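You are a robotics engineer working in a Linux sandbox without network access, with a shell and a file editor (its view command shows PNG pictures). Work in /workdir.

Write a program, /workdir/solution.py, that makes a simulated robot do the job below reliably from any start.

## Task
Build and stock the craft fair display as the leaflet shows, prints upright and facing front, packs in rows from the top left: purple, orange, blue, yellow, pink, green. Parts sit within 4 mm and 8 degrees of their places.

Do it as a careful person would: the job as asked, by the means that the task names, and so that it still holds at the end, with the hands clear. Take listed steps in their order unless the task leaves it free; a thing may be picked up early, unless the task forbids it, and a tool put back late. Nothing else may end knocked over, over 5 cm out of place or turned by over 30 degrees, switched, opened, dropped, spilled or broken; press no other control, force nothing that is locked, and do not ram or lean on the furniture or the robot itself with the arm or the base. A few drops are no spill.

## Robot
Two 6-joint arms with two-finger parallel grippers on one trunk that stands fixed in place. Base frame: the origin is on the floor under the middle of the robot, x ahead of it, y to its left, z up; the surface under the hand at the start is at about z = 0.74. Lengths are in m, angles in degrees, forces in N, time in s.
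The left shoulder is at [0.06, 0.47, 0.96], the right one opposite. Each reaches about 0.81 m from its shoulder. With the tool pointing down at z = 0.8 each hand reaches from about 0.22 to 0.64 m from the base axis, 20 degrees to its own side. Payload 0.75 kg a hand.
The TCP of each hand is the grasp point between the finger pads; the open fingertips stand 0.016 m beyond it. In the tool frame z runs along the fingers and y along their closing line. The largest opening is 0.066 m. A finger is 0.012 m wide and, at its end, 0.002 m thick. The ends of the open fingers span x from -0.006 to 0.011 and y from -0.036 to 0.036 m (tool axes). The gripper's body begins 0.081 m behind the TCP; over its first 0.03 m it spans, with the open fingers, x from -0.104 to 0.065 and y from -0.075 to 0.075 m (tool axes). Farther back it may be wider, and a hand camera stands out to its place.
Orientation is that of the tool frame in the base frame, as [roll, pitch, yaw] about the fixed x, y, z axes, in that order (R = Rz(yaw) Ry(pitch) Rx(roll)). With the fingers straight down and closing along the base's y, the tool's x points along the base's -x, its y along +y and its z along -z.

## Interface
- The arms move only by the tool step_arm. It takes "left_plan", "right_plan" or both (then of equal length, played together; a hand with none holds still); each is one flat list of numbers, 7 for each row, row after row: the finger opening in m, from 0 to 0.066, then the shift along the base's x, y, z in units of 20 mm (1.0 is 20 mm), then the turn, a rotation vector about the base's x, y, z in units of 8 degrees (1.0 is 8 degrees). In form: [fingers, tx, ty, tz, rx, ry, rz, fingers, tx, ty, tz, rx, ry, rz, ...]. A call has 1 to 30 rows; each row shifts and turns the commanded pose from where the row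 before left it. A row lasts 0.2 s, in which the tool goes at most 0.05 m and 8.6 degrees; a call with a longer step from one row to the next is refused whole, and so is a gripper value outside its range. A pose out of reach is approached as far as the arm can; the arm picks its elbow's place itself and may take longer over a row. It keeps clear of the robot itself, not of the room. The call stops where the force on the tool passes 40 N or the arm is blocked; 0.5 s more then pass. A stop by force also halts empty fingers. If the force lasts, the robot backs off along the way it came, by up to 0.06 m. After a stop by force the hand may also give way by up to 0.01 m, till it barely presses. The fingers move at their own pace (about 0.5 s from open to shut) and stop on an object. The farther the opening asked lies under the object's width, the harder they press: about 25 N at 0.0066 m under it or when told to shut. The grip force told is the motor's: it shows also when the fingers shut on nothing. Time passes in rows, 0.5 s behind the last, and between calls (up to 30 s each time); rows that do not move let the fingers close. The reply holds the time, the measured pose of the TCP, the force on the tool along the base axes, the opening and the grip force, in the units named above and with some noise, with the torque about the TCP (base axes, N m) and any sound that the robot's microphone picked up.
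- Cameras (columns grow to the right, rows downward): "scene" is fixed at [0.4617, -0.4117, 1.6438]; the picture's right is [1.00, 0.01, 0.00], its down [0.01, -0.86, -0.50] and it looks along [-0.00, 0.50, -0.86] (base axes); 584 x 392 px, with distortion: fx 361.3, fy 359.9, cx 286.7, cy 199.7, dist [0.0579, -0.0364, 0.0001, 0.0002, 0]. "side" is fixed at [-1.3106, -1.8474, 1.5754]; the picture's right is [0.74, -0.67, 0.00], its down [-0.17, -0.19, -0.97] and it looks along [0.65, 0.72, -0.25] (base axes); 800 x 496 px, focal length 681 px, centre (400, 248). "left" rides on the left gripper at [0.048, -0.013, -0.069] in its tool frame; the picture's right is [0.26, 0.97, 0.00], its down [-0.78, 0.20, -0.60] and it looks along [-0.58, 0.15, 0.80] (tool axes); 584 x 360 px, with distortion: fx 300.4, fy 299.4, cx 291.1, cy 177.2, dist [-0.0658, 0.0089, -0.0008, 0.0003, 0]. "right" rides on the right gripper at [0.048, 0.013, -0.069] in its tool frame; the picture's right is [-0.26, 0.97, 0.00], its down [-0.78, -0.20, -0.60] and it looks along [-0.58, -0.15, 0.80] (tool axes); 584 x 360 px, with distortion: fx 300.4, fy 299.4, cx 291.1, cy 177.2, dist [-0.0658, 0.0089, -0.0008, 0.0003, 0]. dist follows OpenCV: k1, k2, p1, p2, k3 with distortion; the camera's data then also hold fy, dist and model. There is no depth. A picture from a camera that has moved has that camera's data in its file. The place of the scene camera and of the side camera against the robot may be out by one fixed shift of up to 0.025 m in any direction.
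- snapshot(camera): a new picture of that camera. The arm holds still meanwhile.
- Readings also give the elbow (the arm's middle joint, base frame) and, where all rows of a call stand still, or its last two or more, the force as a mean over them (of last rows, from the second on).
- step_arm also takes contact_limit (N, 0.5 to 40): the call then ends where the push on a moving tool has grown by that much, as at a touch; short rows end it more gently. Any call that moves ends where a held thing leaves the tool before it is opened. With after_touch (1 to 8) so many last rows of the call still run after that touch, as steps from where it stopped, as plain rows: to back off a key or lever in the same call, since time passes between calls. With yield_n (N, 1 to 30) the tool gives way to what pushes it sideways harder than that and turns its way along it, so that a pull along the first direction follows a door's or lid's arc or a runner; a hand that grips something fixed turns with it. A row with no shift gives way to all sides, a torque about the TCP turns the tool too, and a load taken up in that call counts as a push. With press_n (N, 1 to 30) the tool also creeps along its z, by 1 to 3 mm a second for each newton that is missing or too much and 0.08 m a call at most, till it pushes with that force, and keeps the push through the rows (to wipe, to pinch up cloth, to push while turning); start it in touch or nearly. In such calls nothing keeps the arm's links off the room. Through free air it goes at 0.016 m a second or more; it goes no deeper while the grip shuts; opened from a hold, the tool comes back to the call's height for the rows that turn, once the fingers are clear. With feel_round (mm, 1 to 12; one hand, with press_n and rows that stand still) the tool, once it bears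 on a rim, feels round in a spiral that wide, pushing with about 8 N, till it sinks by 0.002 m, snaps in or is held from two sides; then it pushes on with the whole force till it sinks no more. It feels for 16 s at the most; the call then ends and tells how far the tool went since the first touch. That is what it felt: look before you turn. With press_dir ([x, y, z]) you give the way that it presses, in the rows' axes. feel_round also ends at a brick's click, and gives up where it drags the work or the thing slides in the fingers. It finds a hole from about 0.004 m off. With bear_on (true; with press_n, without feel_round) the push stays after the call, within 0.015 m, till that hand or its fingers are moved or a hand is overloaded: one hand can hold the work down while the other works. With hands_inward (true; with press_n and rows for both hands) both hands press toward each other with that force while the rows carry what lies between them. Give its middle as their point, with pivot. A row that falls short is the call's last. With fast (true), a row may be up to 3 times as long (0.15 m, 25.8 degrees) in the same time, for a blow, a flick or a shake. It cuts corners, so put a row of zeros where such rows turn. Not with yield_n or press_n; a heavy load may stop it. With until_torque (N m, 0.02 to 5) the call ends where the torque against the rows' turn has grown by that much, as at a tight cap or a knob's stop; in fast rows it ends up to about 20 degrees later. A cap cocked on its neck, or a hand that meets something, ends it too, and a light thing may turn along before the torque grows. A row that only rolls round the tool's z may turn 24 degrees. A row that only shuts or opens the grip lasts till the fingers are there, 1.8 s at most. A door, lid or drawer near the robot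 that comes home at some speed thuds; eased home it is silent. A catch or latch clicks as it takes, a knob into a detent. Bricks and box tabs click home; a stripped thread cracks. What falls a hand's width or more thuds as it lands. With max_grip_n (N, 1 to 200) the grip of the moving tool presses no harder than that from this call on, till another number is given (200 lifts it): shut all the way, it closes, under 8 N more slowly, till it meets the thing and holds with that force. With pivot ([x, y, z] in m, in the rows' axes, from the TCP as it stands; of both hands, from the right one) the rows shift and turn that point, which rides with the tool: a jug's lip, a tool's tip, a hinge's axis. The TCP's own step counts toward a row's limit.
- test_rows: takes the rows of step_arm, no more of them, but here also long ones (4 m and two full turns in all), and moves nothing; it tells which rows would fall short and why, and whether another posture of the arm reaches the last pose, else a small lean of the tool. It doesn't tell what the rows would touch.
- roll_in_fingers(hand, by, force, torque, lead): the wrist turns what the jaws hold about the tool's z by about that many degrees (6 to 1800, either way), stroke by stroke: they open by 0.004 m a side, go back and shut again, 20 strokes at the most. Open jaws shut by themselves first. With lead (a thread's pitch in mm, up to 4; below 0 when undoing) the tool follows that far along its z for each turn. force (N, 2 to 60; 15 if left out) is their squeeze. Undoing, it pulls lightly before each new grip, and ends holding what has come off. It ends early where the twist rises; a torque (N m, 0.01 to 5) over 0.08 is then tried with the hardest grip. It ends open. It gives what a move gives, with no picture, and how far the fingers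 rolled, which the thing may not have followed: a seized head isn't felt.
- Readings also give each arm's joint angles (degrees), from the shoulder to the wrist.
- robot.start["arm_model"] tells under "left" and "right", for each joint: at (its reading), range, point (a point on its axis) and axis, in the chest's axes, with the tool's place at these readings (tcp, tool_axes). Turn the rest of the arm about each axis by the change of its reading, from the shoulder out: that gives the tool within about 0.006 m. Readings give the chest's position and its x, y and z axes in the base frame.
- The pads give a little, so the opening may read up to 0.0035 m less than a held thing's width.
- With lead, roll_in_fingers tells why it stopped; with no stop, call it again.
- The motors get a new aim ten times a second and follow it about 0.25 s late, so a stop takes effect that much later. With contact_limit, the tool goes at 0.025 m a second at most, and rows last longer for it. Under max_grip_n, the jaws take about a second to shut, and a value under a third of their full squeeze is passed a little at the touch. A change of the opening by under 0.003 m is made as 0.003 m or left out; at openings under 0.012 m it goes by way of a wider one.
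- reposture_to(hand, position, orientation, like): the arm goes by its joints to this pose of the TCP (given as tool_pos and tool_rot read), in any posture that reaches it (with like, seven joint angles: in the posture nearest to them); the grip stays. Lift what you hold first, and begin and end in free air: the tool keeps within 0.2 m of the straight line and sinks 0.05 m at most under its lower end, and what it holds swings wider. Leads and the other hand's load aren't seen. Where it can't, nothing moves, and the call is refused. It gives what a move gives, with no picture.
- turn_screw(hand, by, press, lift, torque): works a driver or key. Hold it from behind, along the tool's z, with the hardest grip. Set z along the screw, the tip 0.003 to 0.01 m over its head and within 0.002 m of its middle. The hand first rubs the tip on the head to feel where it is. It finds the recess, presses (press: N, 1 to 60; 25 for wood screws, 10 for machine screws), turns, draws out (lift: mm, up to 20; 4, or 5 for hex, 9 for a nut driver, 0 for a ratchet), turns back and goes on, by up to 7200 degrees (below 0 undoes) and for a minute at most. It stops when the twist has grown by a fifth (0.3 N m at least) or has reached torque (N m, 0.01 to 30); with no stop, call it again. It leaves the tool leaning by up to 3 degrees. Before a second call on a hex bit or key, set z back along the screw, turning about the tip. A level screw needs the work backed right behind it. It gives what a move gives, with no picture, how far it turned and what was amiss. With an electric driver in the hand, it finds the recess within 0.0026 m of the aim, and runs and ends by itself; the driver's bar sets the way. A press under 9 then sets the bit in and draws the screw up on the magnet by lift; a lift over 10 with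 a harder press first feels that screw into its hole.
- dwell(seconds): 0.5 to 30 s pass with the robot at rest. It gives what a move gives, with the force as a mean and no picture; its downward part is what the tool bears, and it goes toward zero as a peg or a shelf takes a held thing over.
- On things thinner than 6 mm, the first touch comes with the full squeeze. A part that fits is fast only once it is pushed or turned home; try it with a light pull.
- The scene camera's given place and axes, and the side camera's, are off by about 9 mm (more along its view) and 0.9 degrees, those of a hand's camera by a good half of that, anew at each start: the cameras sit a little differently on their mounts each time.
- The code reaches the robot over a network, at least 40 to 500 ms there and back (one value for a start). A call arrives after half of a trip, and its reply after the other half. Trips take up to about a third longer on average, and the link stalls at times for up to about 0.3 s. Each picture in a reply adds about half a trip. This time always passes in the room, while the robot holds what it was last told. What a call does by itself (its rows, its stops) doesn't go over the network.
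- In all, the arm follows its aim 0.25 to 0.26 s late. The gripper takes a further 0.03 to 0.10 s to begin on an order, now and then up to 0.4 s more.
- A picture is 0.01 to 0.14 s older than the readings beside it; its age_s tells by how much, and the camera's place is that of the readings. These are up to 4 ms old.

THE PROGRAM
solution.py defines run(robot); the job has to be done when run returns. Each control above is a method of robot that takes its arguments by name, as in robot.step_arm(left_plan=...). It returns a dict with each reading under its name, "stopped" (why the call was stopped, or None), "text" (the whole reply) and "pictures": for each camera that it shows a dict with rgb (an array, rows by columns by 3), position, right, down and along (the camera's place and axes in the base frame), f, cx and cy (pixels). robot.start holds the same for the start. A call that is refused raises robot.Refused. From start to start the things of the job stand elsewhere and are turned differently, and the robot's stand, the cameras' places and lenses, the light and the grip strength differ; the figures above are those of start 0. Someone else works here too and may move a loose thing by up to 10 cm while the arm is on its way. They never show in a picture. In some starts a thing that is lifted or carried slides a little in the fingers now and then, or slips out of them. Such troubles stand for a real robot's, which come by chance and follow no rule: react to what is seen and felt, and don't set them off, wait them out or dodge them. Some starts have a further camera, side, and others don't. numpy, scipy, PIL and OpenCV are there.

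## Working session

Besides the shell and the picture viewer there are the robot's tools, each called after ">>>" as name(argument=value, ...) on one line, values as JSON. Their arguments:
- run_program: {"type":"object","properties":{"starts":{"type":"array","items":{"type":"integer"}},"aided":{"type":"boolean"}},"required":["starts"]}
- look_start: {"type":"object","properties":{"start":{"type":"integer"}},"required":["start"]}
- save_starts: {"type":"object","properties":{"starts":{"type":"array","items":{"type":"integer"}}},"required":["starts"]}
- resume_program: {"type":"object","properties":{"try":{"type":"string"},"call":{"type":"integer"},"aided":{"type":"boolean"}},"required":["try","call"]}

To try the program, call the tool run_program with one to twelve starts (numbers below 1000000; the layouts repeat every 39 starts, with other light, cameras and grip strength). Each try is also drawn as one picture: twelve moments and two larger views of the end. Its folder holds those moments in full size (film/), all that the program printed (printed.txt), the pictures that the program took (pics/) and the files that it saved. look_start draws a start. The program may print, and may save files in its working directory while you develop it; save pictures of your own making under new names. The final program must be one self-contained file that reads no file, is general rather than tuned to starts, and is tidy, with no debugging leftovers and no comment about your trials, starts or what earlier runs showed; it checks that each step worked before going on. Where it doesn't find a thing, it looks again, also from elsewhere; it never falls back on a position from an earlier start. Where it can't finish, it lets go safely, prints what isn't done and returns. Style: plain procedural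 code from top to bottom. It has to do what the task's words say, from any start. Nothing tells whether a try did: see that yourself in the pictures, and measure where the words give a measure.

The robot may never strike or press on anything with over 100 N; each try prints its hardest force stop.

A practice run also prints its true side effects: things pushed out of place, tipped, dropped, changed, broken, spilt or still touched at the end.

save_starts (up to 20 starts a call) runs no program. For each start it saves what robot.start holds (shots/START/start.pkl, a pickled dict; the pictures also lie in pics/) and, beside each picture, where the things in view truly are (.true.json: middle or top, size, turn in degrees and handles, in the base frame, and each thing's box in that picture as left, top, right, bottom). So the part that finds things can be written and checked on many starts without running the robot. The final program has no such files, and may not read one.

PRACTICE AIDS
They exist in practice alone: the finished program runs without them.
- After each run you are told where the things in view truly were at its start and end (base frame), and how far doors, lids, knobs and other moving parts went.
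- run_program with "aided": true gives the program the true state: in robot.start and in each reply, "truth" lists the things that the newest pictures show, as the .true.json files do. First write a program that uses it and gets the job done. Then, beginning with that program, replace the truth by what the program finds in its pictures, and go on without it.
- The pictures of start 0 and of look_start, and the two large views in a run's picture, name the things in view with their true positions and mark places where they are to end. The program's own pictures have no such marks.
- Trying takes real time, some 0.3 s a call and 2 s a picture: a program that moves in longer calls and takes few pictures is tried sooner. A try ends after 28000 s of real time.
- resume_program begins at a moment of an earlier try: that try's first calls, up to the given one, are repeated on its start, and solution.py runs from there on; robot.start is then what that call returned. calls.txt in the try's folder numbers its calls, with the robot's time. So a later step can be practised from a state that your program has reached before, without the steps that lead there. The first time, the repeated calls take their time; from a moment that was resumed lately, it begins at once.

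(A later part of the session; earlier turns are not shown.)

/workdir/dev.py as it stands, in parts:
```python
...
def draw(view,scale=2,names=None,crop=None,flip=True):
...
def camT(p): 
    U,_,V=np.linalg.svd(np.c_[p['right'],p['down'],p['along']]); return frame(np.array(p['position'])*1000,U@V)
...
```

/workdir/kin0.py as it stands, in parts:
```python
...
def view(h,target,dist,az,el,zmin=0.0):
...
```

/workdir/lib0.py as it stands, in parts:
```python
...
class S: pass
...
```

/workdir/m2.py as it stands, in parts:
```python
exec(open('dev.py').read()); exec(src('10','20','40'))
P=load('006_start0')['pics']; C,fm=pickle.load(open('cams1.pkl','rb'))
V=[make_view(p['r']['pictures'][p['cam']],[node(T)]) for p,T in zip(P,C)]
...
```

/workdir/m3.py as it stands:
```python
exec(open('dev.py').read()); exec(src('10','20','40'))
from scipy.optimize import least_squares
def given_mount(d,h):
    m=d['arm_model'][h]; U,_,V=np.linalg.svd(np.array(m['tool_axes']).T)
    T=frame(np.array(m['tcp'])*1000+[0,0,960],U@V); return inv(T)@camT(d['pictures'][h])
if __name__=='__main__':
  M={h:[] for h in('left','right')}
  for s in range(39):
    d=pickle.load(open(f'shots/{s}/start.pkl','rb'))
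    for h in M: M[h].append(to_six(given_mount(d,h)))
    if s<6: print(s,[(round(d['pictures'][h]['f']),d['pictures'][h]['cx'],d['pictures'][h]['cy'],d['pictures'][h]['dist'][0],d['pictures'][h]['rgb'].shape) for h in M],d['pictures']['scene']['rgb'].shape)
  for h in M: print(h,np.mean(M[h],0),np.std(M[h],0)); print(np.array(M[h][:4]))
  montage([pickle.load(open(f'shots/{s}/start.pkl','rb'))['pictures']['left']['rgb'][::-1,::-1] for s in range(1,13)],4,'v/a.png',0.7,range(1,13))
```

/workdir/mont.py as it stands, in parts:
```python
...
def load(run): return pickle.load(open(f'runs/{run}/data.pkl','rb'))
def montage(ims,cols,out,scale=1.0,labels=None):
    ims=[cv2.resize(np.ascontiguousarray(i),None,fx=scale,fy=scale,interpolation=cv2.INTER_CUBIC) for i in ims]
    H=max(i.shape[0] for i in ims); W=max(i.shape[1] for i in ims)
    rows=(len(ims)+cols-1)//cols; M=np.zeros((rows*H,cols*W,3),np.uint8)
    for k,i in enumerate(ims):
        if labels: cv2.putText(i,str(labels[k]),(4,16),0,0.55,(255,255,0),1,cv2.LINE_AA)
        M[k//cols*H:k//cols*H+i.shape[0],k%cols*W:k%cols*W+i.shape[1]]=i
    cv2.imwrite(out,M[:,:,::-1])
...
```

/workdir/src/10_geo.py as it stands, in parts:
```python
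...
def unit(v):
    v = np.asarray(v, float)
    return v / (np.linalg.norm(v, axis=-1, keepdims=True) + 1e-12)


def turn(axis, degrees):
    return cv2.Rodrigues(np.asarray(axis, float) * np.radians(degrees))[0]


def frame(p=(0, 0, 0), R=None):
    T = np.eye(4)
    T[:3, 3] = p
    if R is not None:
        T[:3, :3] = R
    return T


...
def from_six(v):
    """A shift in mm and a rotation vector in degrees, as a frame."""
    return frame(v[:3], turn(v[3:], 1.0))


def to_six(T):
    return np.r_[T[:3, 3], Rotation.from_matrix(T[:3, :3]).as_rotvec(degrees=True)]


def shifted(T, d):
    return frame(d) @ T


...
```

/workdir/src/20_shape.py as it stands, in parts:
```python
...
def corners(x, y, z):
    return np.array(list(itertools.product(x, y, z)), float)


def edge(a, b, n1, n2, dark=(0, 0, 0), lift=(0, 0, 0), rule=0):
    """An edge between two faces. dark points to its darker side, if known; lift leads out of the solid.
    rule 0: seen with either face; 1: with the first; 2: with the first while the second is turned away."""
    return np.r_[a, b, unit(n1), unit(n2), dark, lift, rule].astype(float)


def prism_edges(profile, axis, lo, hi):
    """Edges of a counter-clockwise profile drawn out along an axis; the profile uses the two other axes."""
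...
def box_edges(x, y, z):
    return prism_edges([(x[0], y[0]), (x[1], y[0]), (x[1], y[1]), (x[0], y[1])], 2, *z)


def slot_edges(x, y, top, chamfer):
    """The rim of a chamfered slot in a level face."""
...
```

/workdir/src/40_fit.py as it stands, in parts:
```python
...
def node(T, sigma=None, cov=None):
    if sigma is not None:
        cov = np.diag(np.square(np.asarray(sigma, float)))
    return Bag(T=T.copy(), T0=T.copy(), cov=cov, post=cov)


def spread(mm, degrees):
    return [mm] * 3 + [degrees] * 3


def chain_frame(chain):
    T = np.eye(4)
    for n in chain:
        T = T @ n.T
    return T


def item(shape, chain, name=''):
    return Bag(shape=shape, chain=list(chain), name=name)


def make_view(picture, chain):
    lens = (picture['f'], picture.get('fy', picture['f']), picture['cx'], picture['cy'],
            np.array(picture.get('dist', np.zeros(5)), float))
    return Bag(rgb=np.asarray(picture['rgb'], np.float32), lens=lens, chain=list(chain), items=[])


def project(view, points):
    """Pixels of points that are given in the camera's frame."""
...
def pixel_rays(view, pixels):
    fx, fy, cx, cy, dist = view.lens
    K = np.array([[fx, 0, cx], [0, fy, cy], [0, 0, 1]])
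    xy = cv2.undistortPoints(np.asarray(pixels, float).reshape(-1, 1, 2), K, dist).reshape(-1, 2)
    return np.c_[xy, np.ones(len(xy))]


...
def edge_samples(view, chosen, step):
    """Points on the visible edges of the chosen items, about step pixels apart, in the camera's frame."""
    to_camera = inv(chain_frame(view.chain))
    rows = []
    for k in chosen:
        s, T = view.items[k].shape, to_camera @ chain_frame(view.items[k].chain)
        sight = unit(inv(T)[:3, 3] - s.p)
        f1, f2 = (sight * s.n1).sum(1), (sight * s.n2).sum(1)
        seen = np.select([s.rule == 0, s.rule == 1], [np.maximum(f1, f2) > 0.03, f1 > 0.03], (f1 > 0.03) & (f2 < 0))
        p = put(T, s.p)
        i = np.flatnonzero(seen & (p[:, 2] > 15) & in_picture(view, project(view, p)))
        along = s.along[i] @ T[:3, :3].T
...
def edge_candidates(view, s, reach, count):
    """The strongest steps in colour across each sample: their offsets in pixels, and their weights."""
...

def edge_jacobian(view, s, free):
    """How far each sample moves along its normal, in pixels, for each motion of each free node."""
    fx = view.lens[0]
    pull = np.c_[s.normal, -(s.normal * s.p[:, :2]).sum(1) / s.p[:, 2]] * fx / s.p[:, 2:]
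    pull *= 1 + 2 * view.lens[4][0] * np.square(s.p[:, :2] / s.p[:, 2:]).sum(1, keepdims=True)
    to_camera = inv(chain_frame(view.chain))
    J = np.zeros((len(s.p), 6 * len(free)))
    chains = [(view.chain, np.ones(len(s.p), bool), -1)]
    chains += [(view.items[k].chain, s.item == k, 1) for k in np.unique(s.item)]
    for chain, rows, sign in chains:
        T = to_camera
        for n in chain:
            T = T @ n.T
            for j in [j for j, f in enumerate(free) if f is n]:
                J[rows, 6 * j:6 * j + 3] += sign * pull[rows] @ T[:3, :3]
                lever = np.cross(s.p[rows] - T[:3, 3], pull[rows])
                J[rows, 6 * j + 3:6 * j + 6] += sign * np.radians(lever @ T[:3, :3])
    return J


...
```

View /workdir/v/a.png

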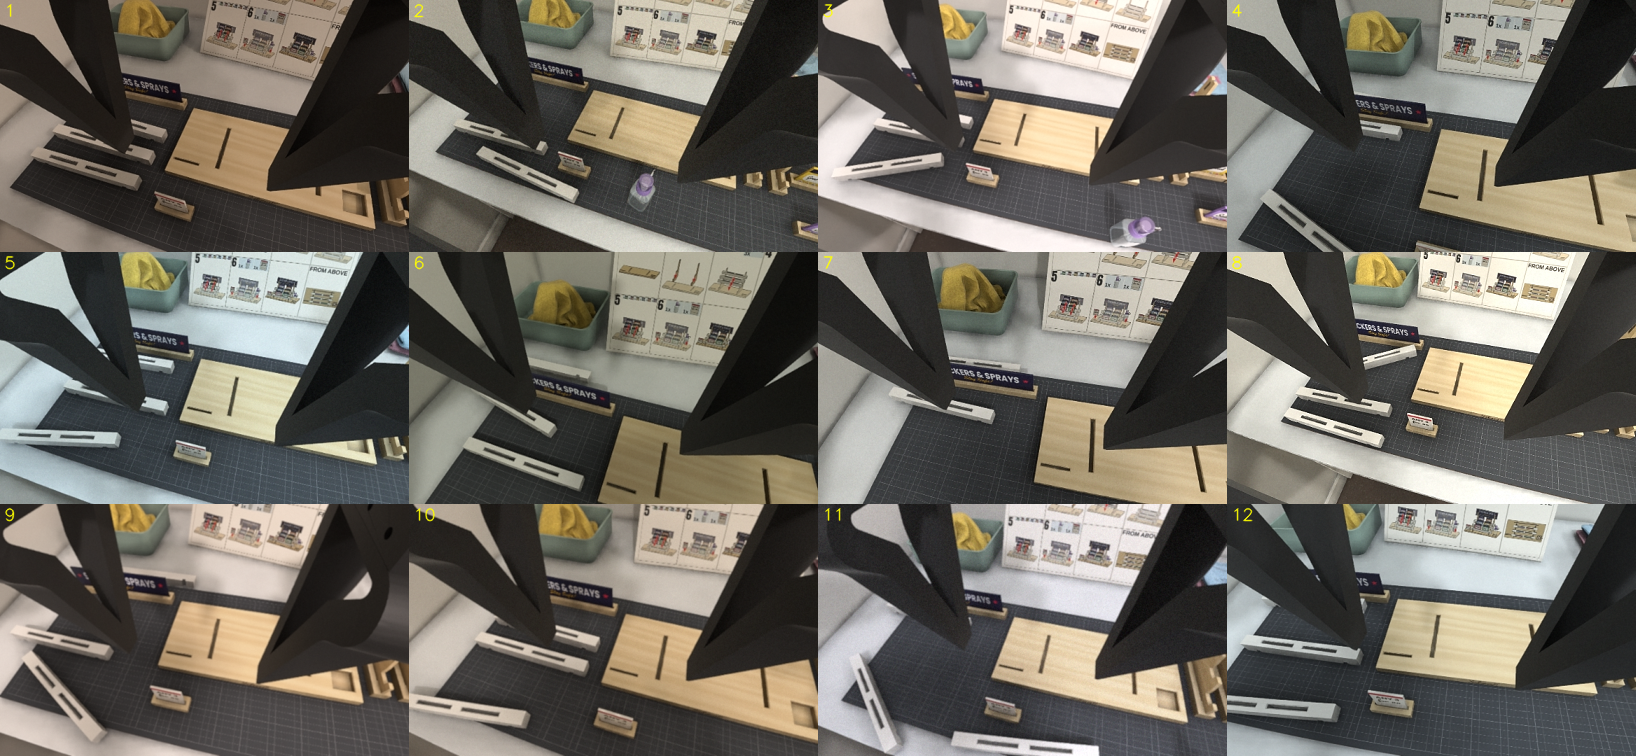

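```bash
cd /workdir; cat > ba.py <<'E'
_ms=make_shape
def make_shape(solids,edges,tone):
    s=_ms(solids,edges,tone); s.E=np.array(edges).reshape(-1,19); return s
def bundle(views,free,build,par,sig,iters=6,names=None,reach=(4,3,2,1.5,1,1),lens=False):
    keys=list(sig); p0=dict(par)
    for itn in range(iters):
        sh=build(par); dE={}
        for k in keys:
            s2=build({**par,k:par[k]+0.01}); dE[k]={n:(s2[n].E[:,:6]-sh[n].E[:,:6])/0.01 for n in sh}
        n6=6*len(free); N=n6+len(keys)+(3 if lens else 0); A=np.zeros((N,N)); b=np.zeros(N); res=[]; tot=0
        width=reach[min(itn,len(reach)-1)]*.5
        for v in views:
            for it in v.items:
                if it.key in sh: it.shape=sh[it.key]
            ch=[k for k,it in enumerate(v.items) if len(it.shape.p) and (names is None or it.name in names)]
            s=edge_samples(v,ch,3)
            if not len(s.p): continue
            J=np.zeros((len(s.p),N)); J[:,:n6]=edge_jacobian(v,s,free)
            pull=np.c_[s.normal,-(s.normal*s.p[:,:2]).sum(1)/s.p[:,2]]*v.lens[0]/s.p[:,2:]
            for k in np.unique(s.item):
                it=v.items[k]; r=np.flatnonzero(s.item==k)
                if it.key not in sh: continue
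                R=(inv(chain_frame(v.chain))@chain_frame(it.chain))[:3,:3]; e=it.shape.index[s.sample[r]]; E=it.shape.E[e]
                sh_=(np.linalg.norm(it.shape.p[s.sample[r]]-E[:,:3],axis=1)/np.linalg.norm(E[:,3:6]-E[:,:3],axis=1))[:,None]
                for j,key in enumerate(keys):
                    d=dE[key][it.key][e]; J[r,n6+j]=((pull[r]@R)*((1-sh_)*d[:,:3]+sh_*d[:,3:])).sum(1)
            if lens:
                rel=s.pixel-v.lens[2:4]; J[:,-3]=(rel*s.normal).sum(1)/300; J[:,-2]=(rel*s.normal).sum(1)*(rel**2).sum(1)/300**2/100; J[:,-1]=s.polarity
            wh,we=edge_candidates(v,s,int(3*width+2),3); like=we*np.exp(-.5*(wh/width)**2); t=like.sum(1)+.12
            w=like.sum(1)/t*np.where(s.crease,.5,1); pl=(like*wh).sum(1)/t*np.where(s.crease,.5,1)
            A+=(J.T*w)@J/.5**2; b+=J.T@pl/.5**2; ok=like.sum(1)>.1; res.append((pl/(w+1e-9))[ok]); tot+=len(ok)
        for j,n in enumerate(free):
            I=np.linalg.inv(n.cov); A[6*j:6*j+6,6*j:6*j+6]+=I; b[6*j:6*j+6]+=I@to_six(inv(n.T)@n.T0)
        for j,k in enumerate(keys): A[n6+j,n6+j]+=1/sig[k]**2; b[n6+j]+=(p0[k]-par[k])/sig[k]**2
        if lens: A[-3:,-3:]+=np.eye(3)*1e-2
        d=np.linalg.solve(A,b)
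        if lens:
            print('lens df,dk1*100,bias',d[-3:]); d=np.r_[np.linalg.solve(A[:-3,:-3],b[:-3]),0,0,0]
        for j,n in enumerate(free): n.T=n.T@from_six(d[6*j:6*j+6])
        for j,k in enumerate(keys): par[k]+=d[n6+j]
        res=np.concatenate(res)
    sd=np.sqrt(np.diag(np.linalg.inv(A)))[n6:]
    print('found',round(len(res)/tot,2),'rms',res.std().round(3)); print(', '.join(f'{k}={par[k]:.2f}±{s:.2f}' for k,s in zip(keys,sd)))
    sh=build(par)
    for v in views:
        for it in v.items:
            if it.key in sh: it.shape=sh[it.key]
    return par
def kitem(sh,key,chain,name=None):
    it=item(sh[key],chain,name or key); it.key=key; return it
E
cat > m4.py <<'E'
exec(open('m3.py').read().replace("__name__=='__main__'","0")); exec(open('ba.py').read())
d=load('007_start0'); P=d['pics']; M=given_mount(d['start'],'left')
v=make_view(P[0]['r']['pictures']['left'],[node(M)])
def ray(x,y): return pixel_rays(v,[[583-x,359-y]])[0]@M[:3,:3].T
def tri(obs):
    A=np.zeros((3,3));b=np.zeros(3)
    for (x,y),dy in obs:
        r=unit(ray(x,y)); o=M[:3,3]-dy*Y; Pm=np.eye(3)-np.outer(r,r); A+=Pm; b+=Pm@o
    return np.linalg.solve(A,b)
print([ (l['left_width']) for l in d['log'][2:9]])
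W=[33,17,9]
for n,o,s in [('L far',[(201,185),(245,196),(268,202)],1),('L near',[(190,208),(235,219),(259,225)],1),('R far',[(395,230),(344,218),(319,212)],-1),('R near',[(394,258),(342,246),(316,240)],-1),('L apex',[(177,158),(228,168),(254,174)],1),('R apex',[(421,209),(362,195),(333,187)],-1)]:
    print(n,tri(list(zip(o,[s*w for w in W]))))
print('L bulge in',tri([((67,32),33),((144,42),17),((184,47),9)]))
print('L outer knee',tri([((40,84),17),((80,97),9),((127,106),0)]))
print('R inner knee',tri([((530,180),-33),((425,152),-17),((368,140),-9),((287,120),0)]))
print('R outer knee',tri([((562,190),-17),((497,178),-9),((415,161),0)]))
E
python3 m4.py
```

```text
[0.0661, 0.0661, 0.0501, 0.0339, 0.0179, 0.0, 0.0661]
L far [-1.54 -0.81 12.55]
L near [ 6.57 -0.16 14.45]
R far [-1.67  0.37 12.76]
R near [ 6.38 -0.68 15.88]
L apex [ 0.55  1.54 -3.63]
R apex [-1.05 -2.52 -2.26]
L bulge in [  7.39   6.94 -44.26]
L outer knee [ 19.99  19.55 -41.72]
R inner knee [ 17.66  -5.2  -40.46]
R outer knee [ 21.93 -21.22 -42.81]
```

```bash
cd /workdir; cat > m5.py <<'E'
exec(open('m3.py').read().replace("__name__=='__main__'","0")); exec(open('ba.py').read())
def finger(p,s):
    p=Bag(**p); m=np.array([1,s,1.])
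    A,B,Bo,Ao=np.array([(p.xa,p.y0,p.zt),(p.xb,p.y0,p.zt),(p.xb,p.y0+p.t,p.zt),(p.xa,p.y0+p.t,p.zt)])*m
    A2,B2,Bo2,Ao2=np.array([(p.xa2,p.yi,-36),(p.xb2,p.yi,-36),(p.xb3,p.yo,-36),(p.xa2,p.yo,-36)])*m
    yin=lambda z:p.y0+(p.yi-p.y0)*(p.zt-z)/(p.zt+36)
    C,C1,C2=np.array([(p.xc,yin(p.zc),p.zc),(p.xc1,yin(-30),-30),(p.xc2,yin(-30),-30)])*m
    inner=np.array([0,-1,-0.08])*m; outer=np.array([0,1,0.33])*m; near=np.array([1,0,0.25]); far=np.array([-1,0,0.33])
    E=[edge(A,B,inner,Z),edge(A,A2,inner,far),edge(Bo,Bo2,near,outer),edge(B,B2,inner,near),edge(C,C1,inner,inner),edge(C,C2,inner,inner)]
    sol=[np.array([A,B,Bo,Ao,A2,B2,Bo2,Ao2]),np.vstack([[A2,B2,Bo2,Ao2],corners((-26,27),(4,24),(-46,-60))*m])]
    return make_shape(sol,E,DARK)
build=lambda p:{'f+':finger(p,1),'f-':finger(p,-1)}
par=dict(xa=-1.6,xb=6.5,zt=15.,y0=0.,t=1.2,xa2=-19,xb2=18,xb3=19.5,yi=4.5,yo=18.5,xc=0.,zc=-3.,xc1=-9,xc2=9)
sig={k:1.5 for k in par}
if __name__=='__main__':
    d=load('007_start0'); P=d['pics']; sh=build(par)
    mounts={h:node(given_mount(d['start'],h),spread(3,.35)) for h in('left','right')}
    def fview(pic,mount,w):
        v=make_view(pic,[mount]); v.items=[kitem(sh,'f+',[node(frame(Y*w/2))]),kitem(sh,'f-',[node(frame(-Y*w/2))])]; return v
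    V=[fview(P[i]['r']['pictures'][P[i]['cam']],mounts[P[i]['cam']],[66.1,50.1,33.9,17.9][i%5]) for i in (0,1,2,3,5,6,7,8)]
    fit(V[:4],[mounts['left']],tries=200); fit(V[4:],[mounts['right']],tries=200)
    bundle(V,list(mounts.values()),build,par,sig,10,reach=(16,12,8,6,4,3,2,1.5,1))
    sh=build(par); free=list(mounts.values()); V2=[]
    for s in range(1,39):
        dd=pickle.load(open(f'shots/{s}/start.pkl','rb'))
        for h in mounts:
            n=node(given_mount(dd,h),spread(3,.35)); v=fview(dd['pictures'][h],n,dd[h+'_width']*1000); m=fit([v],[n],tries=200)
            if m.found.mean()>.5: V2.append(v); free.append(n)
    print(len(V2))
    bundle(V+V2,free,build,par,sig,5,reach=(2,1.5,1))
    D=np.array([to_six(n.T@inv(n.T0)) for n in free]); D=np.array([to_six(inv(n.T0)@n.T) for n in free]); print(D.mean(0),D.std(0),np.abs(D).max(0)); print(D[:2])
    pickle.dump((par,{h:n.T for h,n in mounts.items()}),open('finger.pkl','wb'))
    for v in V+V2: v.rgb=255*(v.rgb/255)**.6
    montage([draw(v,1) for v in (V[0],V[3],V[4],V[7],V2[16],V2[21])],3,'v/a.png')
E
python3 m5.py
```

```text
found 0.7 rms 0.336
xa=1.00±0.39, xb=10.98±0.38, zt=6.14±0.62, y0=0.05±0.02, t=1.90±0.09, xa2=-14.71±0.55, xb2=18.75±0.30, xb3=18.90±0.28, yi=4.26±0.07, yo=20.16±0.32, xc=1.00±0.39, zc=2.28±0.73, xc1=-12.52±0.61, xc2=8.08±0.29
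68
found 0.77 rms 0.2
xa=-1.77±0.19, xb=8.26±0.19, zt=11.00±0.27, y0=0.19±0.02, t=1.71±0.04, xa2=-17.99±0.25, xb2=17.57±0.15, xb3=17.86±0.14, yi=4.48±0.03, yo=21.57±0.13, xc=-1.60±0.19, zc=11.48±0.28, xc1=-15.92±0.25, xc2=6.81±0.15
[-0.15  3.58 -2.85  0.03  0.1   0.01] [2.42 3.02 5.58 0.26 0.42 0.33] [ 6.04 10.27 12.68  0.8   1.56  0.85]
[[ 1.15  1.2  -4.84 -0.06 -0.5  -0.28]
 [-0.45  1.65 10.01  0.4  -0.31  0.33]]
```

View /workdir/v/a.png

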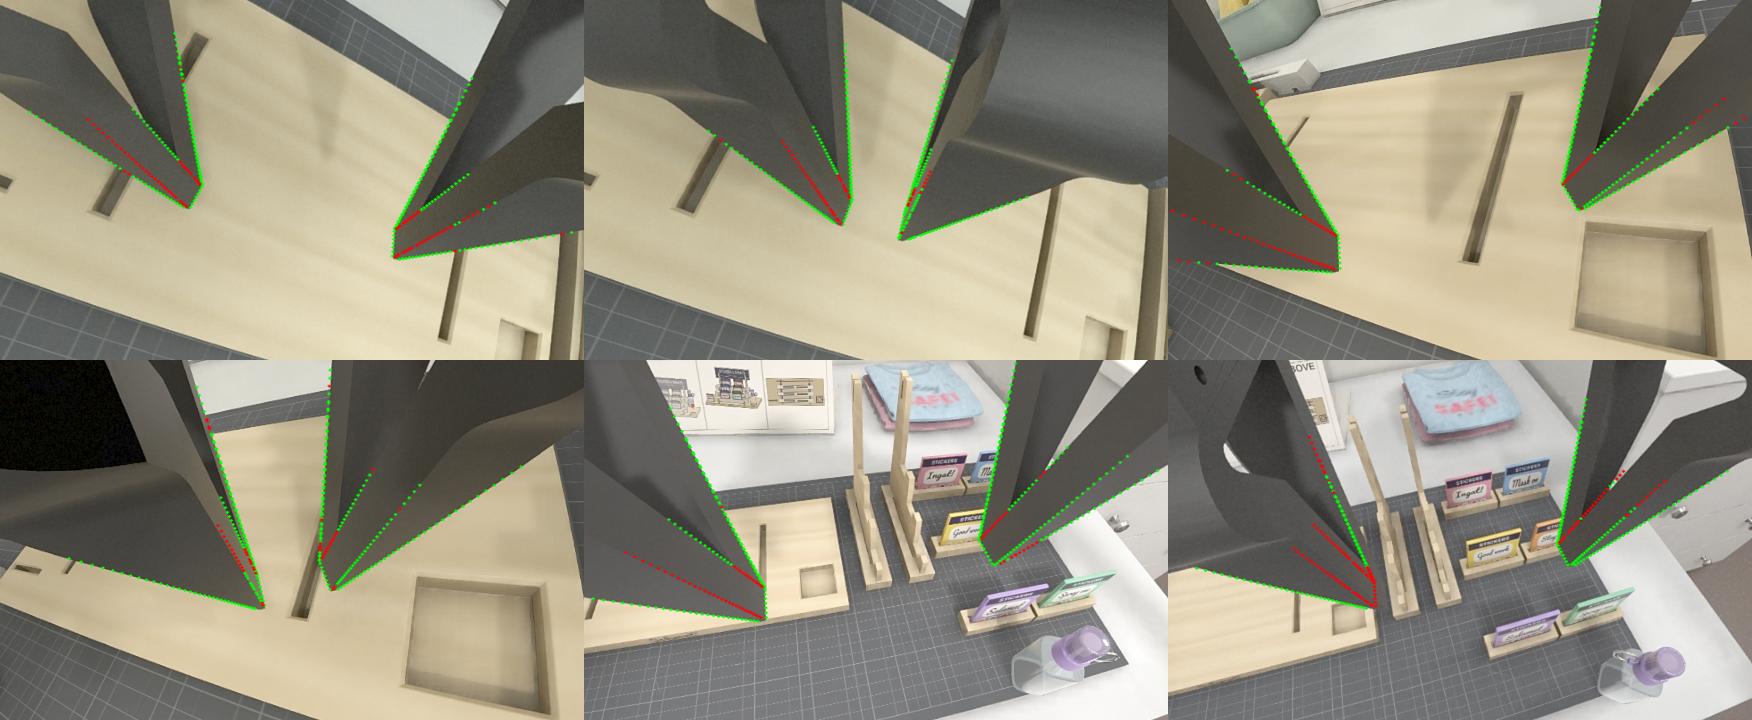

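```bash
cd /workdir; sed -i 's/,edge(C,C1,inner,inner),edge(C,C2,inner,inner)\]/]/; s/^sig=.*/sig={k:8 for k in par if k not in ("xc","zc","xc1","xc2")}/; s/spread(3,.35)/[3,3,6,.35,.35,.35]/g' m5.py; sed -i 's/^par=dict.*/par=dict(xa=-1.8,xb=8.2,zt=15.,y0=0.2,t=1.7,xa2=-19,xb2=18.3,xb3=18.6,yi=4.8,yo=23,xc=0.,zc=-3.,xc1=-9,xc2=9)/; s/reach=(16,12,8,6,4,3,2,1.5,1)/reach=(8,6,4,3,2,1.5,1)/;s/par,sig,5,reach/par,sig,7,reach/' m5.py; python3 m5.py
```

```text
found 0.84 rms 0.216
xa=9.12±1.07, xb=19.13±1.07, zt=-1.94±1.82, y0=0.04±0.02, t=1.88±0.11, xa2=-3.43±1.73, xb2=25.52±0.78, xb3=25.60±0.77, yi=3.44±0.19, yo=16.80±0.85
40
found 0.8 rms 0.214
xa=2.65±0.40, xb=12.67±0.39, zt=7.53±0.59, y0=0.13±0.02, t=1.72±0.05, xa2=-12.64±0.58, xb2=21.20±0.29, xb3=21.45±0.28, yi=4.23±0.06, yo=20.35±0.25
[-0.11  3.25 -4.66  0.01  0.02  0.01] [2.39 3.02 4.28 0.23 0.3  0.3 ] [ 5.8   9.62 14.03  0.75  0.84  0.75]
[[ 2.12 -0.23 -9.95 -0.09 -0.41 -0.27]
 [-1.45  0.24  4.89  0.38 -0.4   0.31]]
```

```bash
cd /workdir; python3 - <<'E'
s=open('ba.py').read()
s=s.replace("*v.lens[0]/s.p[:,2:]\n","*v.lens[0]/s.p[:,2:]\n            pull*=1+2*v.lens[4][0]*np.square(s.p[:,:2]/s.p[:,2:]).sum(1,keepdims=True)\n")
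open('ba.py','w').write(s)
E
python3 m5.py
```

```text
found 0.85 rms 0.222
xa=4.08±2.08, xb=14.10±2.08, zt=-2.81±1.46, y0=0.04±0.02, t=1.86±0.11, xa2=-7.99±2.28, xb2=20.44±2.03, xb3=20.53±2.04, yi=3.33±0.17, yo=16.34±0.77
59
found 0.76 rms 0.197
xa=2.34±0.47, xb=12.33±0.48, zt=5.67±0.36, y0=0.11±0.02, t=1.73±0.04, xa2=-12.34±0.54, xb2=20.52±0.45, xb3=20.72±0.46, yi=4.06±0.04, yo=19.71±0.19
[-0.25  1.43 -5.98  0.01  0.08  0.02] [2.62 4.17 7.44 0.25 0.41 0.32] [ 6.38  9.71 16.9   0.8   1.29  0.88]
[[  2.01   0.97 -11.17  -0.17  -0.4   -0.27]
 [ -1.33   1.48   3.66   0.3   -0.42   0.31]]
```

```bash
cd /workdir; python3 - <<'E'
s=open('ba.py').read()
a=s.index("            pull=np.c_"); b=s.index("            for k in np.unique(s.item):")
s=s[:a]+"            pull=edge_pull(v,s)\n"+s[b:]
open('ba.py','w').write(s)
s=open('src/40_fit.py').read()
a=s.index("    fx = view.lens[0]\n    pull"); b=s.index("    to_camera = inv(chain_frame(view.chain))\n    J =")
s=s[:a]+"    pull = edge_pull(view, s)\n"+s[b:]
s=s.replace("def edge_jacobian(",'''def edge_pull(view, s):
    """How far each sample moves along its normal, in pixels, for each mm along the camera's axes."""
    nudge = 0.05 * np.eye(3)[:, None]
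    return ((project(view, s.p + nudge) - project(view, s.p - nudge)) * s.normal).sum(2).T * 10


def edge_jacobian(''')
open('src/40_fit.py','w').write(s)
E
python3 m5.py
```

```text
found 0.8 rms 0.229
xa=0.20±2.23, xb=10.22±2.23, zt=11.39±3.00, y0=0.05±0.02, t=1.84±0.09, xa2=-17.59±2.88, xb2=18.77±2.05, xb3=18.98±2.05, yi=4.82±0.30, yo=22.69±1.32
75
found 0.75 rms 0.188
xa=-1.24±0.48, xb=8.79±0.48, zt=16.21±0.57, y0=0.14±0.02, t=1.71±0.04, xa2=-19.62±0.61, xb2=18.96±0.42, xb3=19.26±0.42, yi=5.09±0.06, yo=24.26±0.26
[ 0.04 -0.02 -0.1   0.03  0.03  0.04] [2.68 3.11 6.31 0.25 0.33 0.3 ] [ 5.87  8.73 14.06  0.74  0.89  0.76]
[[ 0.99 -2.56 -0.75 -0.2  -0.34 -0.28]
 [-0.37 -1.99 14.06  0.32 -0.45  0.3 ]]
```

```bash
cd /workdir; cat > m6.py <<'E'
exec(open('m5.py').read().replace("__name__=='__main__'","0"))
fpar,MT=pickle.load(open('finger.pkl','rb')); FS=build(fpar)
def box(x,y,z,tone,extra=[]): return make_shape([corners(x,y,z)],box_edges(x,y,z)+extra,tone)
pm=lambda c,h:(c-h,c+h)
def build(P):
    p=Bag(**P); S={}
    S['mat']=make_shape([corners((-190,130),(-435,435),(-8,-.4))],[e for e in box_edges((p.mx0,p.mx1),(-p.my,p.my),(-8,0)) if e[2]==0 and e[5]==0],DARK)
    S['base']=box((-p.bx,p.bx),(-p.by,p.by),(0,p.bz),LIGHT,slot_edges(pm(p.sx,p.sl),pm(p.sy,p.sw),p.bz,p.sc)+slot_edges(pm(p.sx,p.sl),pm(-p.sy,p.sw),p.bz,p.sc)+slot_edges(pm(p.tx,p.tw),pm(p.ty,p.tl),p.bz,p.sc)+slot_edges(pm(p.px,p.pw),pm(p.py,p.pw),p.bz,p.sc))
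    S['hp']=box(pm(0,p.hpx),pm(0,p.hpy),(0,p.hpz),LIGHT); S['ht']=box(pm(0,p.htx),pm(0,p.hty),(0,p.htz),LIGHT); S['hs']=box(pm(0,p.hsx),pm(0,p.hsy),(0,p.hsz),LIGHT)
    S['hr']=box((p.hr0,p.hr1),pm(0,p.hry),(0,p.hrz),LIGHT)
    S['pack']=box(pm(0,p.kx),pm(0,p.ky),(2,p.kz),MIXED,[edge((-p.kx,-p.ky,z),(-p.kx,p.ky,z),-X,-X,dark=Z*s) for z,s in((p.kb0,1),(p.kb1,-1))])
    S['sign']=box((-2,2),(-110,110),(2,p.gz),DARK); S['tag']=box((-1.5,1.5),(-22.5,22.5),(2,p.az),LIGHT,[edge((-1.5,-22.5,p.ab),(-1.5,22.5,p.ab),-X,-X,dark=Z)])
    nb=[(-110,0)]+[q for c in(-p.ny,p.ny) for q in[(c-p.nw-p.nc,0),(c-p.nw,p.nc),(c-p.nw,p.nd),(c+p.nw,p.nd),(c+p.nw,p.nc),(c+p.nw+p.nc,0)]]+[(110,0),(110,p.fz),(-110,p.fz)]
    S['shelf']=make_shape([corners((-10,10),(-110,110),(0,22))],prism_edges(nb,0,-p.fx,p.fx)+slot_edges(pm(0,p.fw),pm(p.fy,p.fl),p.fz,p.fc)+slot_edges(pm(0,p.fw),pm(-p.fy,p.fl),p.fz,p.fc),LIGHT)
    pr=[(p.x0,p.z0),(p.x1,p.z0),(p.x1,p.zt),(p.gx+p.gw+p.gc,p.zt),(p.gx+p.gw,p.zt-p.gc),(p.gx+p.gw,p.gb),(p.gx-p.gw,p.gb),(p.gx-p.gw,p.zt-p.gc),(p.gx-p.gw-p.gc,p.zt),(p.xt,p.zt)]
    for k in (2,1,0):
        x=p.s0+k*p.sd; z=p.h0+k*p.hd
        pr+=[(x+p.ww,z+p.rh),(x+p.ww,z),(x-p.ww,z),(x-p.ww,z+p.lh-p.lc),(x-p.ww-p.lc,z+p.lh),((x-p.lf) if k else p.x0,z+p.lh)]
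    sol=[corners((-54.5,86.5),(-3,3),(15,26)),corners((-54.5,-45),(-3,3),(26,36)),corners((-19,86.5),(-3,3),(26,50)),corners((-18,-7),(-3,3),(50,60)),corners((19,86.5),(-3,3),(50,74)),corners((20,31),(-3,3),(74,84)),
         np.array([(x,y,z) for y in(-3,3) for x,z in[(54,74),(86.5,74),(86.5,140),(61,140)]]),corners((64,72),(-3,3),(140,163)),corners((78,86.5),(-3,3),(140,163))]
    S['side']=make_shape(sol,prism_edges(pr,1,-p.th,p.th),LIGHT)
    S['table']=make_shape([corners((-220,500),(-520,520),(-30,-8))],[],LIGHT)
    return S
par=dict(mx0=-190,mx1=130,my=435,bx=76,by=170,bz=14,sx=0,sl=45.5,sy=86,sw=3.5,sc=1.2,tx=-48,tw=2,ty=141,tl=23,px=-43,py=-142.5,pw=17.5,hpx=11,hpy=37,hpz=16,htx=10.5,hty=29.5,htz=14,hsx=11,hsy=117,hsz=16,hr0=-57,hr1=87,hry=12,hrz=15,
 kx=2,ky=30,kz=64,kb0=49,kb1=61.5,gz=66,az=62,ab=56,ny=86,nw=3.6,nc=1.2,nd=5,fx=10,fz=22,fw=2.6,fy=39,fl=30.7,fc=1.2,x0=-54.5,x1=86.5,z0=15,zt=164,gx=75,gw=2.5,gc=2,gb=140,xt=64,s0=-33,sd=38,h0=26,hd=24,ww=10.5,rh=12,lh=10,lc=2,lf=23.5,th=3)
sig={k:1.5 for k in par}
for k in('bx','by','bz','x0','x1','th','fx','fz'): sig[k]=.15
O=np.array([495,106,748.])
def scene(sh,free):
    def at(*p,yaw=0,s=None):
        n=node(frame(p,turn(Z,yaw)),s)
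        if s: free.append(n)
        return [n]
    I=[kitem(sh,'mat',[]),kitem(sh,'base',at(0,0,0,s=[.3,.3,.01,.01,.01,.1])),kitem(sh,'table',[])]
    for x in (-115,-20,75):
        for y in (-315,-393): I+=[kitem(sh,'pack',at(x,y,0,s=[.4,.4,.01,.05,.5,.3])),kitem(sh,'hp',at(x,y,0))]
    I+=[kitem(sh,'sign',at(85,310,0,s=[.4,.4,.01,.05,.5,.1])),kitem(sh,'hs',at(85,310,0)),kitem(sh,'tag',at(-130,130,0,s=[.4,.4,.01,.05,.5,.3])),kitem(sh,'ht',at(-130,130,0))]
    for y in(-205,-253): I+=[kitem(sh,'side',at(0,y,0,s=[.1,.3,.01,.4,.05,.2])),kitem(sh,'hr',at(0,y,0))]
    for x,y,a in [(-163,290,-7),(-60,312,0),(112,250,0)]: I.append(kitem(sh,'shelf',at(x,y,0,yaw=a,s=[.5,.5,.01,.01,.01,.5])))
    return I
if __name__=='__main__':
    P=load('006_start0')['pics']; C,fm=pickle.load(open('cams1.pkl','rb')); sh=build(par); free=[]; I=scene(sh,free); nb=len(free); V=[]
    for i,(p,T) in enumerate(zip(P,C)):
        h=p['cam']; pic=p['r']['pictures'][h]
        if i in(4,12): T=shifted(camT(pic),-O)@from_six(np.array([3.5,0,-2,1,-2.5 if i==4 else -.3,.8]))
        n=node(T@inv(MT[h]),spread(3,1)); v=make_view(pic,[n,node(MT[h])]); v.items=I+[kitem(FS,'f+',[n,node(frame(Y*33))]),kitem(FS,'f-',[n,node(frame(-Y*33))])]
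        fit([v],[n],tries=100); V.append(v); free.append(n)
    names=set(sh)
    bundle(V,free,build,par,sig,6,names=names,reach=(3,2,1.5,1),lens=True)
    for n in free[:nb]: print(to_six(inv(n.T0)@n.T),end=' ')
    pickle.dump(([v.chain[0].T for v in V],par),open('cams2.pkl','wb'))
    montage([draw(V[i],2,names) for i in (6,4,10,27)],2,'v/a.png',0.75)
E
python3 m6.py
```

```text
0 [(300, 291.1, 177.2, np.float64(-0.0658), (360, 584, 3)), (300, 291.1, 177.2, np.float64(-0.0658), (360, 584, 3))] (392, 584, 3)
1 [(300, 291.1, 177.2, np.float64(-0.0658), (360, 584, 3)), (300, 291.1, 177.2, np.float64(-0.0658), (360, 584, 3))] (392, 584, 3)
2 [(300, 291.1, 177.2, np.float64(-0.0658), (360, 584, 3)), (300, 291.1, 177.2, np.float64(-0.0658), (360, 584, 3))] (392, 584, 3)
3 [(300, 291.1, 177.2, np.float64(-0.0658), (360, 584, 3)), (300, 291.1, 177.2, np.float64(-0.0658), (360, 584, 3))] (392, 584, 3)
4 [(300, 291.1, 177.2, np.float64(-0.0658), (360, 584, 3)), (300, 291.1, 177.2, np.float64(-0.0658), (360, 584, 3))] (392, 584, 3)
5 [(300, 291.1, 177.2, np.float64(-0.0658), (360, 584, 3)), (300, 291.1, 177.2, np.float64(-0.0658), (360, 584, 3))] (392, 584, 3)
left [ 47.82 -12.71 -69.54 -31.16 -23.97  72.44] [0.26 0.16 0.21 0.06 0.06 0.05]
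[[ 47.83 -12.85 -69.57 -31.13 -23.95  72.48]
 [ 47.78 -12.8  -69.49 -31.1  -23.91  72.44]
 [ 47.62 -12.73 -69.66 -31.18 -23.95  72.42]
 [ 47.63 -12.64 -69.45 -31.23 -23.93  72.44]]
right [ 47.92  12.8  -69.62 -25.68 -33.36 100.79] [0.46 0.37 0.11 0.06 0.06 0.05]
[[ 48.27  13.15 -69.63 -25.62 -33.32 100.86]
 [ 48.08  13.23 -69.7  -25.59 -33.31 100.81]
 [ 48.44  12.32 -69.71 -25.68 -33.31 100.77]
 [ 48.36  13.   -69.68 -25.73 -33.31 100.81]]
lens df,dk1*100,bias [-0.18 -0.19  0.07]
lens df,dk1*100,bias [-0.14 -0.14  0.07]
lens df,dk1*100,bias [-0.13 -0.1   0.04]
lens df,dk1*100,bias [-0.12 -0.1   0.03]
lens df,dk1*100,bias [-0.09 -0.11  0.03]
lens df,dk1*100,bias [-0.07 -0.11  0.03]
found 0.91 rms 0.243
mx0=-189.75±0.03, mx1=129.29±0.05, my=434.75±0.03, bx=75.97±0.02, by=169.95±0.02, bz=13.51±0.04, sx=-0.09±0.06, sl=45.58±0.06, sy=85.04±0.02, sw=3.47±0.02, sc=1.49±0.04, tx=-48.06±0.03, tw=2.05±0.02, ty=141.02±0.09, tl=23.51±0.08, px=-42.46±0.04, py=-142.13±0.04, pw=18.15±0.03, hpx=11.01±0.01, hpy=36.91±0.02, hpz=13.53±0.04, htx=10.53±0.02, hty=29.55±0.03, htz=13.38±0.06, hsx=11.18±0.06, hsy=117.06±0.07, hsz=15.24±0.05, hr0=-56.97±0.03, hr1=87.08±0.09, hry=13.97±0.02, hrz=13.44±0.04, kx=1.98±0.01, ky=29.71±0.02, kz=63.19±0.04, kb0=49.55±0.05, kb1=62.83±0.04, gz=65.36±0.06, az=61.22±0.08, ab=54.85±0.09, ny=85.48±0.31, nw=3.61±0.30, nc=1.61±0.55, nd=4.89±0.11, fx=10.07±0.01, fz=21.66±0.03, fw=2.90±0.08, fy=40.00±0.71, fl=31.19±0.70, fc=1.15±0.10, x0=-54.76±0.07, x1=86.18±0.07, z0=13.52±0.05, zt=163.46±0.08, gx=75.33±0.08, gw=2.51±0.03, gc=2.00±1.50, gb=139.95±0.21, xt=64.40±0.09, s0=-32.88±0.07, sd=38.07±0.03, h0=25.43±0.06, hd=23.99±0.04, ww=10.63±0.03, rh=13.90±0.31, lh=10.03±0.06, lc=2.00±1.50, lf=24.07±0.06, th=2.97±0.01
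[ 0.12 -0.01  0.04  0.   -0.    0.01] [ 0.24 -0.22  0.   -0.01 -0.31 -0.06] [ 0.41  0.29  0.01 -0.02 -0.46 -0.06] [ 0.36 -0.22  0.    0.03 -0.36  0.05] [-0.01  0.08 -0.    0.01  0.    0.06] [ 0.28 -0.17  0.   -0.01 -0.34  0.  ] [ 0.38 -0.01  0.    0.01 -0.39  0.04] [ 0.08  0.25  0.   -0.02 -0.18  0.01] [ 0.04  0.03 -0.   -0.01 -0.03  0.19] [-0.12 -0.08 -0.   -0.08  0.05  0.01] [-0.13  0.03  0.    0.03  0.05  0.06] [-0.03  0.18  0.   -0.    0.   -0.34] [-0.09  0.17 -0.01  0.    0.    0.03] [-0.27  0.18  0.   -0.   -0.   -0.03] 
```

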